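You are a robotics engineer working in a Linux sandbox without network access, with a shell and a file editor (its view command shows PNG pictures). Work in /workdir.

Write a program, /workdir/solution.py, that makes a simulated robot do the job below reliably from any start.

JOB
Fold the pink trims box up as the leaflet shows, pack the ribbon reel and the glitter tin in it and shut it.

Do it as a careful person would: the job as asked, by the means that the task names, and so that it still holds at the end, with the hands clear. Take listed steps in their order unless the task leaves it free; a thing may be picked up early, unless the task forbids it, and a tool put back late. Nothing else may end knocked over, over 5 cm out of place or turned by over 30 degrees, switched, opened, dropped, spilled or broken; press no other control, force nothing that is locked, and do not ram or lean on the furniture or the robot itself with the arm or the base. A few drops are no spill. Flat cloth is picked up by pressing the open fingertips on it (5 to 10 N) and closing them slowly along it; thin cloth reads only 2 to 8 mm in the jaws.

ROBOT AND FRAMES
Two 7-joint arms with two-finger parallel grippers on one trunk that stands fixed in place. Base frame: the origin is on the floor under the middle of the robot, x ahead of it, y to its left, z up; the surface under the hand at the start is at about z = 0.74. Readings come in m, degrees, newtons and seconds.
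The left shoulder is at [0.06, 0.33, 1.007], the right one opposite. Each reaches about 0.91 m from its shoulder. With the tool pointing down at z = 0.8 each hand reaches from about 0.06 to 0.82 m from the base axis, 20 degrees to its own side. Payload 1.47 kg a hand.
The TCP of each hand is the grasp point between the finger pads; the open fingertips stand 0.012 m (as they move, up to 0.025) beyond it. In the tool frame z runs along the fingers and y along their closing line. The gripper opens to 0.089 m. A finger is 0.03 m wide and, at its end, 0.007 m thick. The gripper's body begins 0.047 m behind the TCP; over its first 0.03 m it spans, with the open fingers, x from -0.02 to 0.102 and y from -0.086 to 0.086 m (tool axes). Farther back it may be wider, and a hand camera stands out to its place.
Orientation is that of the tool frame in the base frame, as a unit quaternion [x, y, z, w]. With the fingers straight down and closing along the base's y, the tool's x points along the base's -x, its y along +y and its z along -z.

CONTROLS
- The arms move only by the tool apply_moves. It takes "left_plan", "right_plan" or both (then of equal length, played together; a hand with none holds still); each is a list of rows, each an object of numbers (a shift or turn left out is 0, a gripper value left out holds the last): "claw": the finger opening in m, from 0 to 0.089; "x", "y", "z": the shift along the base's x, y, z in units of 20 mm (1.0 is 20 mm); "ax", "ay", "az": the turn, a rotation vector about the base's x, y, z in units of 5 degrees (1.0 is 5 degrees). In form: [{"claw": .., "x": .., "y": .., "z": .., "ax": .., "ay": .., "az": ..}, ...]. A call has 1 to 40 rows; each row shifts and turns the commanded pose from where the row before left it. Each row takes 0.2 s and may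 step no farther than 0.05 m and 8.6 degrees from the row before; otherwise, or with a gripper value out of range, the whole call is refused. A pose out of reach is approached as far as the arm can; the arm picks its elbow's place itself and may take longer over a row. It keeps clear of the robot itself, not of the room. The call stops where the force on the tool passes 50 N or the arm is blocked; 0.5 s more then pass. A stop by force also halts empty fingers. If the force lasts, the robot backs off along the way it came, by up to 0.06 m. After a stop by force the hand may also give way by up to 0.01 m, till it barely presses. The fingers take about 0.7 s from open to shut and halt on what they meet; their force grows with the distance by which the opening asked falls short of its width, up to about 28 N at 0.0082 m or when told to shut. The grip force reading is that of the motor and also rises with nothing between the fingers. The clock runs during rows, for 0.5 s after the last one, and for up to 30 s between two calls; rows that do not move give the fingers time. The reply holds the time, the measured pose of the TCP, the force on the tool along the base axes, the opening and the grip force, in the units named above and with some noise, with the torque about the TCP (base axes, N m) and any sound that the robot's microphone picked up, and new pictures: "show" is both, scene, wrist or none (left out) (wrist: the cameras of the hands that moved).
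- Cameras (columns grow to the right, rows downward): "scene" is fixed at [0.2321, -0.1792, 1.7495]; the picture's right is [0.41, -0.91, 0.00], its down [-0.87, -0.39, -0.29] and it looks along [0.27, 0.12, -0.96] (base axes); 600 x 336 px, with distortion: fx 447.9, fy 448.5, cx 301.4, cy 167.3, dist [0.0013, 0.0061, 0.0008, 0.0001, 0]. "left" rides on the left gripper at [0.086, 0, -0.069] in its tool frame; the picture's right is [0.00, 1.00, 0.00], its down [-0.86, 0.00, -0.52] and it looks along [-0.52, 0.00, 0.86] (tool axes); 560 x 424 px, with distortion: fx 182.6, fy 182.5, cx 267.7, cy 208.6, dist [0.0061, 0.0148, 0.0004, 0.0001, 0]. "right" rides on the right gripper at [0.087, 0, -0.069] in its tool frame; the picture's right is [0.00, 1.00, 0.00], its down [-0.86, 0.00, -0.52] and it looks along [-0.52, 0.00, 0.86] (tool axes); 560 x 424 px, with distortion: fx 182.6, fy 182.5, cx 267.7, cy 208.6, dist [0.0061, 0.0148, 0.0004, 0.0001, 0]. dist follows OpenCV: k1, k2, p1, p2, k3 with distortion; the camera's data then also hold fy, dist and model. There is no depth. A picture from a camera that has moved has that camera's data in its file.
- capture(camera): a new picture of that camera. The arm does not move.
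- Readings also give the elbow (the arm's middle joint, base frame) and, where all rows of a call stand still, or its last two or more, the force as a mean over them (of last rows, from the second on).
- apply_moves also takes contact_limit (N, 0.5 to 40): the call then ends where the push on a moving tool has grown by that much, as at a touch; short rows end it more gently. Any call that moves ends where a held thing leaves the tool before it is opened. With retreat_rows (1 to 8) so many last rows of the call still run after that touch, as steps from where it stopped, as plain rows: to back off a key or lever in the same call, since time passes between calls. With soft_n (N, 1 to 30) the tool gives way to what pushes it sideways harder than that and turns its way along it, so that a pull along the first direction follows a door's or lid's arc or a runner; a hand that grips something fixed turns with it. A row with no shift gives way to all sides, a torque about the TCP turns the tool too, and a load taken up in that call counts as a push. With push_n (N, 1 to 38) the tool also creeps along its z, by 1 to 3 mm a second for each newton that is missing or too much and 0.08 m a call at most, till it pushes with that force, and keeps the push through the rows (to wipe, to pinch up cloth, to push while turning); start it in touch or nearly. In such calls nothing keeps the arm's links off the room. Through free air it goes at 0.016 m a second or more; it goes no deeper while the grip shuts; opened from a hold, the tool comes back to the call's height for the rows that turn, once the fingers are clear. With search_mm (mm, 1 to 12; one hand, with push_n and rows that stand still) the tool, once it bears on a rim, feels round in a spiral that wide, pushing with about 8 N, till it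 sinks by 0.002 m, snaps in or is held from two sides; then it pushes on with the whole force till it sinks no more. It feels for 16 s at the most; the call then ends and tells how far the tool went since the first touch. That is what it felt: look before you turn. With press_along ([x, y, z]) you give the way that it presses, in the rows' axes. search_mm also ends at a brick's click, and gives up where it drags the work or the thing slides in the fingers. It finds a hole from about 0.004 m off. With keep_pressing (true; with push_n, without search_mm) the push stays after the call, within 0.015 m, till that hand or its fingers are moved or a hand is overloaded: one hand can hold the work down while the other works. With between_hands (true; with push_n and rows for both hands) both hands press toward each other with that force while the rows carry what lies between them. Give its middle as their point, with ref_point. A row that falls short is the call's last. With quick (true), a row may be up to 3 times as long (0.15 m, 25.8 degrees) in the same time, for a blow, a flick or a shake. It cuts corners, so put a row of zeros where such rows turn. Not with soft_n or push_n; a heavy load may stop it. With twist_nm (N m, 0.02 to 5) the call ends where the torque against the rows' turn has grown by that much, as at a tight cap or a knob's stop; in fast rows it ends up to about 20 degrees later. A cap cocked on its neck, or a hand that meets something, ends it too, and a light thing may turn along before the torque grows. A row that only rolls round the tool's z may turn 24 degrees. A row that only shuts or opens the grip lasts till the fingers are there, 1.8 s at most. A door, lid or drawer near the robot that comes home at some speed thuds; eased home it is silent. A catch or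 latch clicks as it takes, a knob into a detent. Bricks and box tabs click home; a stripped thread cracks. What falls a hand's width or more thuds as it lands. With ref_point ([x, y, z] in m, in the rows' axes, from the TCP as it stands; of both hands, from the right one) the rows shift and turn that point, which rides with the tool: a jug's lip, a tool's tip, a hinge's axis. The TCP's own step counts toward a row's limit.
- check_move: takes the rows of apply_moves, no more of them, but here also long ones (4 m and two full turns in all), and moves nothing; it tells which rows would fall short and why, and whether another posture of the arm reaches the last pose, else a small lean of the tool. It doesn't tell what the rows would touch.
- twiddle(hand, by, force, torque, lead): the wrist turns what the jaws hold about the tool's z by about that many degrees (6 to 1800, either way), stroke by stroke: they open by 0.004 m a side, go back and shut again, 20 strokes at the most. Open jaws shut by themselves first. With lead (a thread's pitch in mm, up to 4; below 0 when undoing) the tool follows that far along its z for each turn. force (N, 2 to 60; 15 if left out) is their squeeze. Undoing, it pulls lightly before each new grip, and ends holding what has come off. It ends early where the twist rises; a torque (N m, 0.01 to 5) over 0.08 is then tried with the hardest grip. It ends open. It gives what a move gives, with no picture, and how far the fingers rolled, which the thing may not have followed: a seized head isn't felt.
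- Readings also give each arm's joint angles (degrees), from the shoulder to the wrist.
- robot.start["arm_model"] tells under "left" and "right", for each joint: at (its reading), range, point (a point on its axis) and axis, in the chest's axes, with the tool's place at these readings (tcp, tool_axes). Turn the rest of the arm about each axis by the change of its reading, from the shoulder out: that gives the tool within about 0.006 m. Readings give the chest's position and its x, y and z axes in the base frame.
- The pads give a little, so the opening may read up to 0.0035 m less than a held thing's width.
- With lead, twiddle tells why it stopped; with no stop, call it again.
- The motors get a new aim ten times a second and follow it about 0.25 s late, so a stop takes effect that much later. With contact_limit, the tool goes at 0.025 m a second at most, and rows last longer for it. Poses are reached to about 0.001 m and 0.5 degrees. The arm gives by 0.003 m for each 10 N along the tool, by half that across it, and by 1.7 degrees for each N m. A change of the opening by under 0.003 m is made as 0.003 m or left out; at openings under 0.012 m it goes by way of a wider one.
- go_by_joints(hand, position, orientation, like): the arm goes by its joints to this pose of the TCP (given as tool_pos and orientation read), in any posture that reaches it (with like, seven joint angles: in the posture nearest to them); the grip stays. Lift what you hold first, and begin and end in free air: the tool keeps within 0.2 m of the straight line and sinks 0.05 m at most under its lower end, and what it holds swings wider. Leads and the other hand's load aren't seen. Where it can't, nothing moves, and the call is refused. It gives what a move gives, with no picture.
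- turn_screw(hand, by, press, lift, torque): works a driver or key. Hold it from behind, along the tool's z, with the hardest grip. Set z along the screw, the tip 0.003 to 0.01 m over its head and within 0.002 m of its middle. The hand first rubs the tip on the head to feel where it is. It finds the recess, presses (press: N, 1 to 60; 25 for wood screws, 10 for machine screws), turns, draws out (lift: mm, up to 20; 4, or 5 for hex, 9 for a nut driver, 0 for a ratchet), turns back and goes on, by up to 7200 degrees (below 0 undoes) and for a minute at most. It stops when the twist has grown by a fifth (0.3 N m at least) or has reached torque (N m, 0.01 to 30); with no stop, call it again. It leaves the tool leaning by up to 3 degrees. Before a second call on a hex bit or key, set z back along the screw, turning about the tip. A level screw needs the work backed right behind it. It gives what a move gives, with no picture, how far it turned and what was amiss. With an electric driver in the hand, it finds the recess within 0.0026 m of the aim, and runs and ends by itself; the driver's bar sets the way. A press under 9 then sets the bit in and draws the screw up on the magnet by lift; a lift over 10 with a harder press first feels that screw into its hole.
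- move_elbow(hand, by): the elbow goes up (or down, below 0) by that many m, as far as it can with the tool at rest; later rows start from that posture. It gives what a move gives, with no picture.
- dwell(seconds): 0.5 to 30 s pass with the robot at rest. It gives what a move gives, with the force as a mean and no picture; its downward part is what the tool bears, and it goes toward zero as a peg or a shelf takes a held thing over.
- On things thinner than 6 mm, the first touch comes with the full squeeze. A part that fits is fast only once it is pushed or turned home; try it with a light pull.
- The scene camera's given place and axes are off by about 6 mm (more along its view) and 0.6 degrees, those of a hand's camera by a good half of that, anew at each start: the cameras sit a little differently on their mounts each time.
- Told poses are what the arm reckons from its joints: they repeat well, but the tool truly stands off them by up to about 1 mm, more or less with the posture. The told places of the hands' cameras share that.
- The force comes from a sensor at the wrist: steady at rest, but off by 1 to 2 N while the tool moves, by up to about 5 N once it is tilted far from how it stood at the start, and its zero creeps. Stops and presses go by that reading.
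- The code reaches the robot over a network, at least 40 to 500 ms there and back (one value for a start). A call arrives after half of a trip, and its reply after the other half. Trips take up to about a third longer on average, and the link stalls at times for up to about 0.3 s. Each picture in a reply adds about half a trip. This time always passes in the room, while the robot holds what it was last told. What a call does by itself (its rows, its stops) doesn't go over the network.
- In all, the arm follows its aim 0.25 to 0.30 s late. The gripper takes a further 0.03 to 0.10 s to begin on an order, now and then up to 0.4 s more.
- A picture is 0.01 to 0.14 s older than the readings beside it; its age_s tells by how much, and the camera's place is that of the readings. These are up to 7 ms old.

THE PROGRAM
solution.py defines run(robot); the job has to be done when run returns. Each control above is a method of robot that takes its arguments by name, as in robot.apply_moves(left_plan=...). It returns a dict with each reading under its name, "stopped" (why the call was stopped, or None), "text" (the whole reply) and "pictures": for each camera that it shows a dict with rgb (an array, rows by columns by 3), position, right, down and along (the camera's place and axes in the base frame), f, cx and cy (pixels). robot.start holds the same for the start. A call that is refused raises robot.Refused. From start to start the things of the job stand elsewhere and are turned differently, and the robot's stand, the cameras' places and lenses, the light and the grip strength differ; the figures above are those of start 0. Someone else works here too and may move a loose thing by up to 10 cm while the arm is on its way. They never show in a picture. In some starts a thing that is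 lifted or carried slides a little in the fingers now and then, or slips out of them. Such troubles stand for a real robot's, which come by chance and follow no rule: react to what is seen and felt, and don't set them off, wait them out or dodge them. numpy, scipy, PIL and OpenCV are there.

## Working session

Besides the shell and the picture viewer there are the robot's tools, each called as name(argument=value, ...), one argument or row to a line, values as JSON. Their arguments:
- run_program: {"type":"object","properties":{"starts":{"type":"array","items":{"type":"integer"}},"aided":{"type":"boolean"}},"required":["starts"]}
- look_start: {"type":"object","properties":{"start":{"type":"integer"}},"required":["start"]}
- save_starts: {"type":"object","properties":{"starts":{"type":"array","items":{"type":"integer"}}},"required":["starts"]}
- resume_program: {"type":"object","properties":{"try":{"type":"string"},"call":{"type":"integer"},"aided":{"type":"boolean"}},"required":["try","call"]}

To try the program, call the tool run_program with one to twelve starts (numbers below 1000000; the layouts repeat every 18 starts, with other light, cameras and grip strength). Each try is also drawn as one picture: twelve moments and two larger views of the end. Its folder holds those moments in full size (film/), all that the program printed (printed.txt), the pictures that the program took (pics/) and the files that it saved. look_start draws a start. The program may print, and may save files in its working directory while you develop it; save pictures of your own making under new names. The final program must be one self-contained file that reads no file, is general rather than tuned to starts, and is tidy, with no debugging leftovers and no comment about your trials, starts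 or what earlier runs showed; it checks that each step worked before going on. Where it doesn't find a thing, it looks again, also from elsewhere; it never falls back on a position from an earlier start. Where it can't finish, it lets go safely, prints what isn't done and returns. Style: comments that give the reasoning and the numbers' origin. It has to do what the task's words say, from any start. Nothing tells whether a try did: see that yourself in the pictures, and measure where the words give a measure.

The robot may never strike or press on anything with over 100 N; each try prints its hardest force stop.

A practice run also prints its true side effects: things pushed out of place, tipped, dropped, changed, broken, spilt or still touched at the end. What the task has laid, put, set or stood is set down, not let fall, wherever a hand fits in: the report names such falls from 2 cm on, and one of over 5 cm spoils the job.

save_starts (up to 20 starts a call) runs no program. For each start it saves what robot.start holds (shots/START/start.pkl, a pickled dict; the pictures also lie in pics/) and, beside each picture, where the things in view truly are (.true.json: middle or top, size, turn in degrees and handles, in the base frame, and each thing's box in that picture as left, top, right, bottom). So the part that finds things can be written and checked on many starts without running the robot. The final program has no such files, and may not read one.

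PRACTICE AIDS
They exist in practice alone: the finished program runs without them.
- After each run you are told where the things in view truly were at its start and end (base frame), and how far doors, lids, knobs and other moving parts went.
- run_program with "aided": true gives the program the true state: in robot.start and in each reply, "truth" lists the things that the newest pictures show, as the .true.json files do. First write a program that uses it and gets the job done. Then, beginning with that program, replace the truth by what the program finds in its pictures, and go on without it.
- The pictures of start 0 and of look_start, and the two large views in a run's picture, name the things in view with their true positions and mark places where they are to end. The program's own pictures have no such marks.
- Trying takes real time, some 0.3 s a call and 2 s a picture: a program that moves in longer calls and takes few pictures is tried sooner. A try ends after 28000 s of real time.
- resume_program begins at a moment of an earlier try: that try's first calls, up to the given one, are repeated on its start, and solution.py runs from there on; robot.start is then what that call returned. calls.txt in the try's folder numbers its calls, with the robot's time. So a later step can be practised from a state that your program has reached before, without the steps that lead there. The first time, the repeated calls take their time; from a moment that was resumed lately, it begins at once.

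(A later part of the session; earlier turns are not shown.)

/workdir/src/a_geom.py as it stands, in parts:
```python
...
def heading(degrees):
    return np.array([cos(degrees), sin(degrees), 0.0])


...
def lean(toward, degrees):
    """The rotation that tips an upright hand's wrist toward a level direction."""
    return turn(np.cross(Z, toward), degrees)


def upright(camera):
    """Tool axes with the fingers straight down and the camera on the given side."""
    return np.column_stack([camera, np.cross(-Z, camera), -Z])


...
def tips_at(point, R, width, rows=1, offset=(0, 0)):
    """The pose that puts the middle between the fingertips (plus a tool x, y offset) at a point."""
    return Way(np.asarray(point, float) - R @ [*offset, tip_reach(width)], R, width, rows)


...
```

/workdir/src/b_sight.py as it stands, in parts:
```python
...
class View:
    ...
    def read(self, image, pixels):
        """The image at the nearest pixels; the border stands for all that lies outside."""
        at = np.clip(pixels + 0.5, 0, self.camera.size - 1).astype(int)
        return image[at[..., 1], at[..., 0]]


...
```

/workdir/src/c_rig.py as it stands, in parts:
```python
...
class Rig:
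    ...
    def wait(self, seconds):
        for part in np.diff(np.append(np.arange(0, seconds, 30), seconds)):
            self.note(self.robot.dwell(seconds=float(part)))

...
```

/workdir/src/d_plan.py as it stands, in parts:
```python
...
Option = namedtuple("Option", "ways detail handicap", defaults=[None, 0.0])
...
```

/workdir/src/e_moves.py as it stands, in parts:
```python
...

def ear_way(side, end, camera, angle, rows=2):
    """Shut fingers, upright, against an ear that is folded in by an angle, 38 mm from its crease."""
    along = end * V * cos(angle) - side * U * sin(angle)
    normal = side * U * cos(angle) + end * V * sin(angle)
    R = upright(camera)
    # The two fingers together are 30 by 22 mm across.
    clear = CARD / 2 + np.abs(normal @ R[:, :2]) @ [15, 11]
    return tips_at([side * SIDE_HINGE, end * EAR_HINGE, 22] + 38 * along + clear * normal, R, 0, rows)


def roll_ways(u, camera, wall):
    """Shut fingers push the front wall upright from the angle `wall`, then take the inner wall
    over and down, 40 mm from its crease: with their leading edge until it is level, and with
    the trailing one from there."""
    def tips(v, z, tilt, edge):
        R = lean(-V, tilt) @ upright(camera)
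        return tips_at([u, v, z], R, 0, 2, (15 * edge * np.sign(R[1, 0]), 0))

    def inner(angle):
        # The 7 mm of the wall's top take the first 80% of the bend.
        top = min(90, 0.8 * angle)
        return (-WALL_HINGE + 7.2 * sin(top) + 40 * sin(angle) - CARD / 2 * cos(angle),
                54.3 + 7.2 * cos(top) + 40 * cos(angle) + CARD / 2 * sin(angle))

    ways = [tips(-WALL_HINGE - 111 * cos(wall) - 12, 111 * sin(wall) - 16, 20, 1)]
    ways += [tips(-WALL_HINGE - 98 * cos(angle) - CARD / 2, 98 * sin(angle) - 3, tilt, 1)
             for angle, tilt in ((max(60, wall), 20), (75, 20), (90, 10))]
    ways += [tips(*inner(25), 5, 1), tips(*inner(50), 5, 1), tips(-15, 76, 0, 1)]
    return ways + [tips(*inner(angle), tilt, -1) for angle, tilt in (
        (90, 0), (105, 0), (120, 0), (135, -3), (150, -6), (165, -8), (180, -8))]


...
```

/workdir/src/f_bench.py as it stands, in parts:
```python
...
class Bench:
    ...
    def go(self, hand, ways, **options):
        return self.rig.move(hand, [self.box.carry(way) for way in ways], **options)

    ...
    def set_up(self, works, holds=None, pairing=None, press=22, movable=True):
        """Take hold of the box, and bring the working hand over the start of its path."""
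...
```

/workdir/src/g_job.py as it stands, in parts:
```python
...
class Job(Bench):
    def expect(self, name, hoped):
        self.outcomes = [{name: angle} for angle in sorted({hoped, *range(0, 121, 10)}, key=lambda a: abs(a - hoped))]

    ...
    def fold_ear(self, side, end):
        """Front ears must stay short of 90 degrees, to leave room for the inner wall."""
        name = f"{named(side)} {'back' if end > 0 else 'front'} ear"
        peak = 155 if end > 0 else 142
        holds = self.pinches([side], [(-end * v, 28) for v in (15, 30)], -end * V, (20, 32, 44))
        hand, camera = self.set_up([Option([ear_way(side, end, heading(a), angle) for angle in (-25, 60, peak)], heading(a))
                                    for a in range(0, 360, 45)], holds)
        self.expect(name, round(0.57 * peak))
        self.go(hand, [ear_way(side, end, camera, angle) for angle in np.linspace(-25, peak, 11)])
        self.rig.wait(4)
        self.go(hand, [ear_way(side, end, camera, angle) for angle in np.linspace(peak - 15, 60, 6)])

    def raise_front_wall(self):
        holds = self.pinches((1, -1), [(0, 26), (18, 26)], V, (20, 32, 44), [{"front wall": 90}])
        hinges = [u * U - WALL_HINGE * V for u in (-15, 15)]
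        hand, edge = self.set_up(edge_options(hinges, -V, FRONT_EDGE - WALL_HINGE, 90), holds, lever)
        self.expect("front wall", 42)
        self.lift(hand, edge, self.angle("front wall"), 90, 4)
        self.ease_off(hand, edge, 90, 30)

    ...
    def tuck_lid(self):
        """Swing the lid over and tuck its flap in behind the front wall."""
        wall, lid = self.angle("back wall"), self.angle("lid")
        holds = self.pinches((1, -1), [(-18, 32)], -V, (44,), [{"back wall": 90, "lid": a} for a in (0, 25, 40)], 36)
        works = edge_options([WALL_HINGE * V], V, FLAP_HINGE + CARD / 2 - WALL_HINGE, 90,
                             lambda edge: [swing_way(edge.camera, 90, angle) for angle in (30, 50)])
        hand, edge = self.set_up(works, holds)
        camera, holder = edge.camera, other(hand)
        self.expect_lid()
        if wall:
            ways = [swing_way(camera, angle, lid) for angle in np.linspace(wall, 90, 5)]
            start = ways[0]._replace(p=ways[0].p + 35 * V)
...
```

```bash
        return steps + [("shut the lid", lambda: self.lid_slope() > 175, self.shut_lid)]


def run(robot):
    job = Job(robot)
    job = make(Job, robot)  #DEV
    steps = job.steps()
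    steps = steps[Dev.first(steps):]  #DEV
    try:
        while steps:
            job.until(*steps[0])
            steps.pop(0)
        print("The box is folded, packed and shut.")
    except (GiveUp, robot.Refused) as reason:
        print(f"Stopped: {reason}. Not done: {'; '.join(what for what, _, _ in steps)}.")
    try:
        job.let_go()
    except (Miss, robot.Refused) as reason:
        print(f"The hands could not be sent away: {reason}.")
    END(job)  #DEV
E
rm f_job.py
sed -i 's/^from itertools import product/from functools import partial\nfrom itertools import product/' a_geom.py
python - <<'E'
s=open('/workdir/src/devlog.py').read()
a=s.index('def PLANNED'); b=s.index('def STEP')
s=s[:a]+'''def PLANNED(job,plan):
    work,hold,spare=plan
    if not work: return SAY('plan none')
    d=work.option.detail
    o='plan %s %s score %.0f spare %.0f'%(work.hand,('hinge%s along%s cam%s'%(d.hinge[:2],d.along[:2],d.camera[:2]) if isinstance(d,Edge) else ''),job.planner.score,spare)
    if hold: w=hold.option.ways[-1]; o+=' hold %s z%s x%s'%(hold.option.detail.point,(w.R[:,2]*100).round(),(w.R[:,0]*100).round())
    SAY(o)
def FOUND(what,place,score,views):
    T=tdict(*[getattr(v,'truth',None) for v in views]); q=[q for n,q in T.items() if n and (what.replace(' in box','') in n)]
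    o='found %s %s %.2f'%(what,np.array(place),score)
    if q and what not in('box','leaflet'): q=q[0]; o+=' err %s true z %.0f tilt %s'%(np.array(place[:2])-np.array(q['centre'][:2])*1000,q['centre'][2]*1000-740,q.get('tilt'))
    SAY(o)
    if Dev.keep and what.split()[0] in('ribbon','glitter'): keep(Dev.job,what.replace(' ','_'),views)
def END(job):
    SAY('===== end real %.0f sim %.0f'%(time.time()-T0,job.rig.reading['time']))
def keep(job,what,views):
    os.makedirs('seen',exist_ok=True)
    pickle.dump(dict(what=what,box=job.box and tuple(job.box),angles=dict(job.angles),outcomes=job.outcomes,pinching=job.pinching,views=[v.raw for v in views],cams={n:(c.mount,c.grey) for n,c in job.rig.cameras.items()}),open('seen/%03d_%s.pkl'%(Dev.n,what),'wb'))
Dev.step=None; Dev.resume=None
Dev.first=lambda steps:[w for w,_,_ in steps].index(Dev.step) if Dev.step else 0
'''+s[b:]
a=s.index("    if Dev.keep:\n        os.makedirs('seen'"); b=s.index('def PLANNED')
s=s[:a]+"    if Dev.keep: keep(job,what,views)\n"+s[b:]
s=s.replace("    save(job)\n","    save(job,what)\n").replace("def save(job):","def save(job,what):").replace("pickle.dump(dict(job=st,","pickle.dump(dict(step=what,job=st,").replace("k not in('rig','planner','room')}","k not in('rig','planner','room','views')}")
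s=s.replace("def make(Job,robot,run=None,call=0):\n    import glob","def make(Job,robot):\n    import glob; run,call=Dev.resume or (None,0)")
s=s.replace("Dev.cams=st['cams']","Dev.cams=st['cams']; Dev.step=st['step']")
s=s.replace("    if Dev.stop and Dev.stop in what: raise GiveUp('dev stop')","    if Dev.stop and Dev.stop in what or job.attempt>=Dev.tries: raise GiveUp('dev stop')")
s=s.replace("Dev.keep=True;","Dev.tries=9; Dev.keep=True;")
open('/workdir/src/devlog.py','w').write(s)
E
sed -i 's/        spot, score = find_item(self.views\[1:\], ITEMS\[name\], CARD, self.box\[:2\], (110, 110))/        if not self.views:  #DEV\n            return False  #DEV\n&/' g_job.py
cat > ../tmp/seq.py <<'E'
# offline: plan every step in turn on a layout, with drags
import sys; sys.path.insert(0,'/workdir/src')
import g_job; from g_job import *
import time,glob,json,f_bench
Dev.file=open('/dev/null','w'); Dev.keep=False
FOOT=[716,790,721,782,811,734,834,697,629,881,750,770,618,650,772,700,810,610]
class Stop(Exception): pass
def layout(n):
    T={}
    for f in glob.glob('/workdir/shots/%d/pics/*.true.json'%n):
        for q in json.load(open(f))['things']: T[q['name']]=q
    P=lambda q:Place(q['centre'][0]*1000,q['centre'][1]*1000,q['yaw'])
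    class RB:
        Refused=Exception; start=pickle.load(open('/workdir/shots/%d/start.pkl'%n,'rb'))
    j=Job(RB()); j.box=P(T['pink trims box']); j.board=P(T['ribbon board']); j.room.blocks['board']=j.board,BOARD_HALF,24
    j.room.leaflet=Place(FOOT[n],j.box.y,0); j.room.table_front=min(j.board.to_room(rectangle(*BOARD_HALF,90))[:,0].min(),j.box.x-110)
    return j
out=[]
def PL(job,plan):
    out.append('%.0f'%plan.spare); raise Stop
f_bench.PLANNED=PL
def drag(self,route):
    try: odrag(self,route)
    except Stop: out[-1]='[drag %s->%d,%d,%d]'%(out[-1],*route[-1])
    self.box=route[-1]
odrag=Bench.drag; Bench.drag=drag
for n in eval(sys.argv[1]):
    j=layout(n); t=time.time(); out.clear(); s=int(-np.sign(cos(j.box.yaw))); out.append('%d: %d,%d,%d'%(n,*j.box))
    ops=[('s1',lambda:j.fold_side(s),{named(s)+' side':77}),('s2',lambda:j.fold_side(-s),{named(-s)+' side':77})]
    ops+=[('e',partial(j.fold_ear,a,e),{'%s %s ear'%(named(a),w):85}) for a in(1,-1) for e,w in((-1,'front'),(1,'back'))]
    ops+=[('wall',j.raise_front_wall,{'front wall':42}),('roll',j.roll_wall,ROLLED),('seat',j.seat_tabs,{}),('wR',partial(j.fold_wing,1),{'right lid wing':95}),('wL',partial(j.fold_wing,-1),{'left lid wing':95}),('flap',j.fold_flap,{'lid flap':77}),('lid',j.shut_lid,{})]
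    for name,f,st in ops:
        out.append(name)
        try: f()
        except Stop: pass
        j.angles.update(st)
    print(' '.join(out),'t%.0f'%(time.time()-t),flush=True)
E
cd ../tmp; export OMP_NUM_THREADS=1; (timeout 550 python seq.py "range(0,18,2)" > s1.txt 2>&1 &) ; timeout 550 python seq.py "range(1,18,2)" > s2.txt 2>&1; sleep 10; cat s1.txt s2.txt
```

```text
a_geom.py:113:WALL_HINGE, WALL_HEIGHT = 71.5, 53.3
e_moves.py:92:    return np.array([0, WALL_HINGE + WALL_HEIGHT * cos(wall) + radius * cos(slope) - depth * sin(slope),
e_moves.py:93:                     CARD / 2 + WALL_HEIGHT * sin(wall) + radius * sin(slope) + depth * cos(slope)])
0: 537,-191,168 s1 33 s2 35 e 35 e 34 e [drag 35->489,-180,180] 29 e 35 wall 35 roll 35 seat 35 wR [drag 35->489,-60,180] 31 wL 35 flap 35 lid 35 t13
2: 459,-156,169 s1 31 s2 35 e 28 e 24 e 35 e 35 wall 26 roll 35 seat 35 wR [drag 35->459,-60,180] 35 wL 35 flap 33 lid 35 t12
4: 578,-284,177 s1 27 s2 [drag 35->535,-255,180] 35 e 35 e 34 e [drag 35->535,-270,220] 17 e 31 wall 35 roll [drag 35->535,-180,180] 35 seat 35 wR [drag 35->535,-150,200] 29 wL [drag 35->535,-150,180] 34 flap 34 lid [drag 35->535,-240,180] 35 t15
6: 525,-113,-157 s1 35 s2 [drag 35->525,-75,-200] 35 e 34 e 35 e [drag 35->525,-75,-180] 35 e 35 wall 35 roll 35 seat 35 wR [drag 35->525,30,-180] 34 wL 35 flap 35 lid 35 t26
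8: 345,-152,174 s1 35 s2 35 e [drag 35->450,30,140] 30 e 28 e 35 e 35 wall 26 roll 23 seat 35 wR 34 wL 33 flap 34 lid [drag 35->405,-90,180] 29 t20
10: 507,-191,-161 s1 35 s2 35 e 35 e 34 e 35 e 35 wall 34 roll 35 seat 35 wR 26 wL 25 flap 28 lid 21 t10
12: 426,-142,175 s1 31 s2 35 e 28 e 19 e 35 e 35 wall [drag 35->426,-150,180] 35 roll 34 seat 35 wR [drag 35->426,-30,180] 35 wL 35 flap 35 lid 35 t16
14: 480,-197,-141 s1 35 s2 35 e 35 e 35 e 35 e 35 wall 35 roll 26 seat 35 wR 27 wL 22 flap 26 lid [drag 35->480,-30,-180] 33 t11
16: 576,-258,-178 s1 33 s2 [drag 35->576,-255,-200] 27 e 24 e 35 e 0 e [drag 35->576,-255,-160] 35 wall 35 roll [drag 35->576,-150,-180] 35 seat 35 wR [drag 35->576,-165,-220] 35 wL [drag 35->576,-150,-200] 35 flap 32 lid [drag 35->576,-120,-180] 35 t18
1: 593,-159,144 s1 35 s2 35 e 26 e 35 e 0 e [drag 35->592,-135,180] 35 wall 35 roll 35 seat 35 wR [drag 35->592,-15,180] 31 wL [drag 35->592,-15,160] 35 flap 35 lid [drag 35->592,-15,180] 35 t20
3: 529,-85,-147 s1 35 s2 35 e 35 e 27 e 35 e 35 wall 35 roll 31 seat 35 wR 35 wL [drag 35->529,30,-180] 35 flap 35 lid 35 t14
5: 460,-197,-34 s1 33 s2 35 e [drag 35->460,-120,40] 29 e 35 e 27 e 35 wall 31 roll 29 seat 35 wR [drag 35->460,-210,0] 35 wL 35 flap [drag 35->460,-105,-40] 35 lid [drag 35->460,-150,-40] 24 t32
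7: 526,-184,-178 s1 35 s2 24 e 35 e 31 e [drag 35->464,-210,-180] 29 e 35 wall 35 roll 32 seat 35 wR [drag 35->464,-105,-200] 35 wL 35 flap [drag 35->464,-90,-180] 35 lid [drag 35->464,-135,-180] 29 t22
9: 664,-196,168 s1 35 s2 [drag 35->519,-240,180] 35 e 35 e 33 e [drag 35->519,-240,200] 23 e 35 wall 35 roll [drag 35->519,-150,180] 35 seat 35 wR [drag 35->519,-105,200] 32 wL [drag 35->519,-120,180] 35 flap 35 lid [drag 35->519,-165,180] 22 t20
11: 605,-119,-169 s1 35 s2 [drag 35->556,-90,-220] 35 e 35 e 35 e [drag 35->556,-180,-160] 27 e 35 wall 35 roll 30 seat 35 wR [drag 35->556,-15,-180] 30 wL 28 flap 35 lid [drag 35->556,0,-160] 29 t23
13: 448,-210,174 s1 35 s2 35 e 27 e 20 e 27 e 35 wall 34 roll 34 seat 35 wR [drag 35->448,-60,180] 34 wL 35 flap 35 lid 35 t14
15: 506,-178,147 s1 35 s2 35 e 33 e 32 e [drag 35->506,-135,180] 35 e 35 wall 35 roll 35 seat 35 wR [drag 35->506,-15,180] 35 wL 35 flap 35 lid [drag 35->506,-60,180] 35 t17
17: 339,-89,174 s1 33 s2 35 e [drag 35->384,-90,180] 26 e [drag 35->399,-90,140] 28 e 30 e 34 wall 35 roll 22 seat 35 wR [drag 35->384,15,180] 35 wL 35 flap [drag 35->384,15,200] 35 lid 22 t29
```

```bash
cd /workdir/src; python - <<'E'
s=open('e_moves.py').read()
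a=s.index('def ear_way'); b=s.index('def roll_ways')
s=s[:a]+'''def ear_way(side, end, R, angle, rows=2):
    """Shut fingers against an ear that is folded in by an angle, 38 mm from its crease."""
    along = end * V * cos(angle) - side * U * sin(angle)
    normal = side * U * cos(angle) + end * V * sin(angle)
    # The two fingers together are 30 by 22 mm across, and their last 32 mm are beside the ear.
    clear = CARD / 2 + np.abs(normal @ R) @ [15, 11, 16]
    middle = [side * SIDE_HINGE, end * EAR_HINGE, 38] + 38 * along + clear * normal
    return tips_at(middle + 16 * R[:, 2], R, 0, rows)


'''+s[b:]
open('e_moves.py','w').write(s)
s=open('g_job.py').read()
a=s.index('        hand, camera = self.set_up([Option([ear_way'); b=s.index('    def raise_front_wall')
s=s[:a]+'''        leans = [(U, 0), *((heading(angle), 20) for angle in range(0, 360, 45))]
        works = [Option([ear_way(side, end, R, angle) for angle in (-25, 60, peak)], R, 0.4 * tilt)
                 for (toward, tilt), camera in product(leans, range(0, 360, 45))
                 for R in [lean(toward, tilt) @ upright(heading(camera))]]
        hand, R = self.set_up(works, holds)
        self.expect(name, round(0.57 * peak))
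        self.go(hand, [ear_way(side, end, R, angle) for angle in np.linspace(-25, peak, 11)])
        self.rig.wait(4)
        self.go(hand, [ear_way(side, end, R, angle) for angle in np.linspace(peak - 15, 60, 6)])

'''+s[b:]
s=s.replace("[(-18, 32)], -V, (44,)","[(-18, 32)], -V, (38, 44, 50)")
open('g_job.py','w').write(s)
E
cd ../tmp; export OMP_NUM_THREADS=1; (timeout 550 python seq.py "range(0,18,2)" > s1.txt 2>&1 &) ; timeout 550 python seq.py "range(1,18,2)" > s2.txt 2>&1; sleep 10; cat s1.txt s2.txt | sed 's/drag 35->//g'
cat > ../solution.py <<'E'
import sys; sys.path.insert(0,'/workdir/src')
from g_job import *
Dev.tries=2
E
```

```text
0: 537,-191,168 s1 33 s2 35 e 35 e 34 e 31 e 23 wall 35 roll 35 seat 35 wR [489,-60,180] 31 wL 35 flap 35 lid 35 t14
2: 459,-156,169 s1 31 s2 35 e 28 e 35 e 35 e 35 wall 26 roll 35 seat 35 wR [459,-60,180] 35 wL 35 flap 33 lid 35 t15
4: 578,-284,177 s1 27 s2 [535,-255,180] 35 e 35 e 34 e 30 e 32 wall 30 roll [535,-180,180] 35 seat 35 wR [535,-150,200] 29 wL [535,-150,180] 34 flap 34 lid 28 t16
6: 525,-113,-157 s1 35 s2 [525,-75,-200] 35 e 34 e 35 e 35 e 35 wall 35 roll 35 seat 35 wR 35 wL 35 flap 34 lid 35 t23
8: 345,-152,174 s1 35 s2 35 e [450,30,140] 30 e 28 e 35 e 35 wall 26 roll 23 seat 35 wR 34 wL 33 flap 34 lid [405,0,180] 28 t21
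10: 507,-191,-161 s1 35 s2 35 e 35 e 34 e 35 e 35 wall 34 roll 35 seat 35 wR 26 wL 25 flap 28 lid 21 t11
12: 426,-142,175 s1 31 s2 35 e 28 e 35 e 35 e 35 wall [426,-150,180] 35 roll 34 seat 35 wR [426,-30,180] 35 wL 35 flap 35 lid 35 t18
14: 480,-197,-141 s1 35 s2 35 e 35 e 35 e 35 e 35 wall 35 roll 26 seat 35 wR 27 wL 22 flap 26 lid [480,-30,-180] 33 t13
16: 576,-258,-178 s1 33 s2 [576,-255,-200] 27 e 35 e 35 e [576,-255,-160] 35 e 35 wall 35 roll [576,-150,-180] 35 seat 35 wR [576,-165,-220] 35 wL [576,-150,-200] 35 flap 32 lid 28 t21
1: 593,-159,144 s1 35 s2 35 e 26 e 35 e [592,-135,180] 35 e 35 wall 35 roll 35 seat 35 wR [592,-15,180] 31 wL [592,-15,160] 35 flap 35 lid [592,-15,180] 35 t22
3: 529,-85,-147 s1 35 s2 35 e 35 e 27 e 35 e 35 wall 35 roll 31 seat 35 wR 35 wL [529,30,-180] 35 flap 35 lid 35 t16
5: 460,-197,-34 s1 33 s2 35 e [460,-120,40] 29 e 35 e 27 e 35 wall 31 roll 29 seat 35 wR [460,-210,0] 35 wL 35 flap [460,-105,-40] 35 lid 22 t33
7: 526,-184,-178 s1 35 s2 24 e 35 e 31 e 35 e 35 wall 35 roll 35 seat 35 wR [464,-105,-200] 35 wL 35 flap [464,-90,-180] 35 lid 26 t22
9: 664,-196,168 s1 35 s2 [519,-240,180] 35 e 35 e 33 e 35 e 35 wall 35 roll 24 seat 35 wR [519,-105,200] 32 wL [519,-120,180] 35 flap 35 lid 28 t19
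11: 605,-119,-169 s1 35 s2 [556,-90,-220] 35 e 35 e 35 e 25 e [556,-120,-180] 35 wall 27 roll 35 seat 35 wR [556,-15,-180] 30 wL 28 flap 35 lid 28 t23
13: 448,-210,174 s1 35 s2 35 e 27 e 35 e 35 e 35 wall 34 roll 34 seat 35 wR [448,-60,180] 34 wL 35 flap 35 lid 35 t17
15: 506,-178,147 s1 35 s2 35 e 33 e 32 e 26 e [506,-135,180] 35 wall 35 roll 35 seat 35 wR [506,-15,180] 35 wL 35 flap 35 lid 27 t17
17: 339,-89,174 s1 33 s2 35 e [384,-90,180] 26 e 27 e 35 e 34 wall [339,-90,180] 33 roll 32 seat 35 wR [384,15,180] 35 wL 35 flap [384,15,200] 35 lid 22 t28
```

run_program(
  starts=[0,2],
  aided=true,
)

```text
start 0: the program ran to its end; ended at 550 s after 245 calls; force stops 0; side effects: none; picture: runs/055_start0/film.png
truly, at the start (base frame, m): pink trims box middle [0.537, -0.191, 0.741], turned 168.0 degrees; ribbon reel middle [0.443, 0.145, 0.755], turned -130.0 degrees; pink trims box inside top [0.536, -0.193, 0.743], turned 168.0 degrees; glitter tin middle [0.512, 0.087, 0.754], turned -130.0 degrees; pink trims box left lid wing middle [0.6, -0.404, 0.741], turned to 0.0 degrees (shut 90.0, open 0.0); pink trims box lid middle [0.496, -0.378, 0.741], turned to 0.0 degrees (shut 90.0, open 0.0); pink trims box back wall middle [0.516, -0.287, 0.741], turned to -0.0 degrees (shut 90.0, open 0.0); pink trims box left back ear middle [0.631, -0.312, 0.741], turned to 0.0 degrees (shut 90.0, open 0.0); pink trims box lid flap middle [0.477, -0.465, 0.741], turned to 0.0 degrees (shut 90.0, open 0.0); pink trims box right lid wing middle [0.391, -0.359, 0.741], turned to 0.0 degrees (shut 90.0, open 0.0); pink trims box left side middle [0.652, -0.217, 0.741], turned to -0.0 degrees (shut 90.0, open 0.0); ribbon board middle [0.477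, 0.116, 0.743], turned -130.0 degrees; pink trims box right back ear middle [0.4, -0.262, 0.741], turned to 0.0 degrees (shut 90.0, open 0.0); pink trims box right side middle [0.421, -0.166, 0.741], turned to -0.0 degrees (shut 90.0, open 0.0); trims box leaflet middle [0.807, -0.179, 0.873], turned -92.0 degrees; pink trims box right front ear middle [0.442, -0.071, 0.741], turned to -0.0 degrees (shut 90.0, open 0.0)
truly, at the end (base frame, m): pink trims box middle [0.542, -0.192, 0.742], turned 167.0 degrees; ribbon reel middle [0.443, 0.145, 0.755], turned -130.0 degrees; pink trims box inside top [0.542, -0.194, 0.743], turned 167.0 degrees; glitter tin middle [0.512, 0.087, 0.754], turned -130.0 degrees; pink trims box right lid wing middle [0.396, -0.359, 0.742], turned to 0.2 degrees (shut 90.0, open 0.0); pink trims box lid flap middle [0.482, -0.465, 0.741], turned to 0.0 degrees (shut 90.0, open 0.0); ribbon board middle [0.477, 0.116, 0.743], turned -130.0 degrees; pink trims box lid middle [0.501, -0.379, 0.742], turned to 0.0 degrees (shut 90.0, open 0.0); pink trims box right back ear middle [0.46, -0.245, 0.774], turned to 88.5 degrees (shut 90.0, open 0.0)
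truly, parts that move: pink trims box left lid wing turns from 90 (shut) to 0 (open) degrees: 0 at the start, 0 to 0.1 on the way, 0.1 at the end; pink trims box lid turns from 90 (shut) to 0 (open) degrees: 0 at the start, -0.1 to 0.8 on the way, 0 at the end; pink trims box back wall turns from 90 (shut) to 0 (open) degrees: -0 at the start, -0.3 to 1.2 on the way, -0 at the end; pink trims box left back ear turns from 90 (shut) to 0 (open) degrees: 0 at the start, 0 to 153.9 on the way, 89.1 at the end; pink trims box lid flap turns from 90 (shut) to 0 (open) degrees: 0 at the start, 0 to 0 on the way, 0 at the end; pink trims box right lid wing turns from 90 (shut) to 0 (open) degrees: 0 at the start, 0 to 0.2 on the way, 0.2 at the end; pink trims box left side turns from 90 (shut) to 0 (open) degrees: -0 at the start, -0 to 129 on the way, 76.8 at the end; pink trims box right back ear turns from 90 (shut) to 0 (open) degrees: 0 at the start, 0 to 152.8 on the way, 88.5 at the end
While trying to roll the inner wall over: the box is not where it was.
Stopped: dev stop. Not done: roll the inner wall over; press the tabs into their slots; fold up the right lid wing; fold up the left lid wing; fold up the lid flap; pack the ribbon reel; pack the glitter tin; shut the lid.

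start 2: the program ran to its end; ended at 548 s after 278 calls; force stops 0; side effects: none; picture: runs/055_start2/film.png
truly, at the start (base frame, m): pink trims box middle [0.459, -0.156, 0.741], turned 169.0 degrees; ribbon reel middle [0.476, 0.114, 0.755], turned -115.0 degrees; pink trims box inside top [0.458, -0.157, 0.743], turned 169.0 degrees; glitter tin middle [0.557, 0.076, 0.754], turned -115.0 degrees; ribbon board middle [0.517, 0.095, 0.743], turned -115.0 degrees; pink trims box back wall middle [0.44, -0.252, 0.741], turned to -0.0 degrees (shut 90.0, open 0.0); pink trims box inner wall middle [0.488, -0.001, 0.741], turned to -0.0 degrees (shut 90.0, open 0.0); pink trims box right back ear middle [0.325, -0.229, 0.741], turned to 0.0 degrees (shut 90.0, open 0.0); pink trims box lid middle [0.423, -0.343, 0.741], turned to 0.0 degrees (shut 90.0, open 0.0); pink trims box right side middle [0.343, -0.133, 0.741], turned to -0.0 degrees (shut 90.0, open 0.0); pink trims box right lid wing middle [0.317, -0.327, 0.741], turned to 0.0 degrees (shut 90.0, open 0.0); pink trims box wall top middle [0.483, -0.03, 0.741], turned to -0.0 degrees (shut 90.0, open 0.0); pink trims box left back ear middle [0.556, -0.273, 0.741], turned to 0.0 degrees (shut 90.0, open 0.0); pink trims box front wall middle [0.477, -0.059, 0.741], turned to -0.0 degrees (shut 90.0, open 0.0); pink trims box left lid wing middle [0.528, -0.366, 0.741], turned to 0.0 degrees (shut 90.0, open 0.0); pink trims box left side middle [0.575, -0.178, 0.741], turned to -0.0 degrees (shut 90.0, open 0.0)
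truly, at the end (base frame, m): pink trims box middle [0.46, -0.138, 0.742], turned 168.0 degrees; ribbon reel middle [0.476, 0.114, 0.755], turned -115.0 degrees; pink trims box inside top [0.46, -0.139, 0.743], turned 168.0 degrees; glitter tin middle [0.557, 0.076, 0.754], turned -115.0 degrees; pink trims box lid flap middle [0.403, -0.411, 0.741], turned to -0.0 degrees (shut 90.0, open 0.0); pink trims box right lid wing middle [0.315, -0.306, 0.742], turned to 0.4 degrees (shut 90.0, open 0.0); pink trims box lid middle [0.421, -0.325, 0.741], turned to 0.0 degrees (shut 90.0, open 0.0); ribbon board middle [0.517, 0.095, 0.743], turned -115.0 degrees; pink trims box left lid wing middle [0.525, -0.35, 0.742], turned to 0.3 degrees (shut 90.0, open 0.0); pink trims box right back ear middle [0.377, -0.193, 0.774], turned to 84.7 degrees (shut 90.0, open 0.0)
truly, parts that move: pink trims box back wall turns from 90 (shut) to 0 (open) degrees: -0 at the start, -0.2 to 1.3 on the way, -0 at the end; pink trims box inner wall turns from 90 (shut) to 0 (open) degrees: -0 at the start, -0 to 66.2 on the way, 36.9 at the end; pink trims box right back ear turns from 90 (shut) to 0 (open) degrees: 0 at the start, 0 to 147.6 on the way, 84.7 at the end; pink trims box lid turns from 90 (shut) to 0 (open) degrees: 0 at the start, -0.1 to 0.8 on the way, 0 at the end; pink trims box right side turns from 90 (shut) to 0 (open) degrees: -0 at the start, -0 to 128.6 on the way, 76.2 at the end; pink trims box right lid wing turns from 90 (shut) to 0 (open) degrees: 0 at the start, 0 to 0.4 on the way, 0.4 at the end; pink trims box wall top turns from 90 (shut) to 0 (open) degrees: -0 at the start, -0 to 97.9 on the way, 55 at the end; pink trims box left back ear turns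 from 90 (shut) to 0 (open) degrees: 0 at the start, 0 to 154.8 on the way, 68.6 at the end
Stopped: dev stop. Not done: roll the inner wall over; press the tabs into their slots; fold up the right lid wing; fold up the left lid wing; fold up the lid flap; pack the ribbon reel; pack the glitter tin; shut the lid.
```

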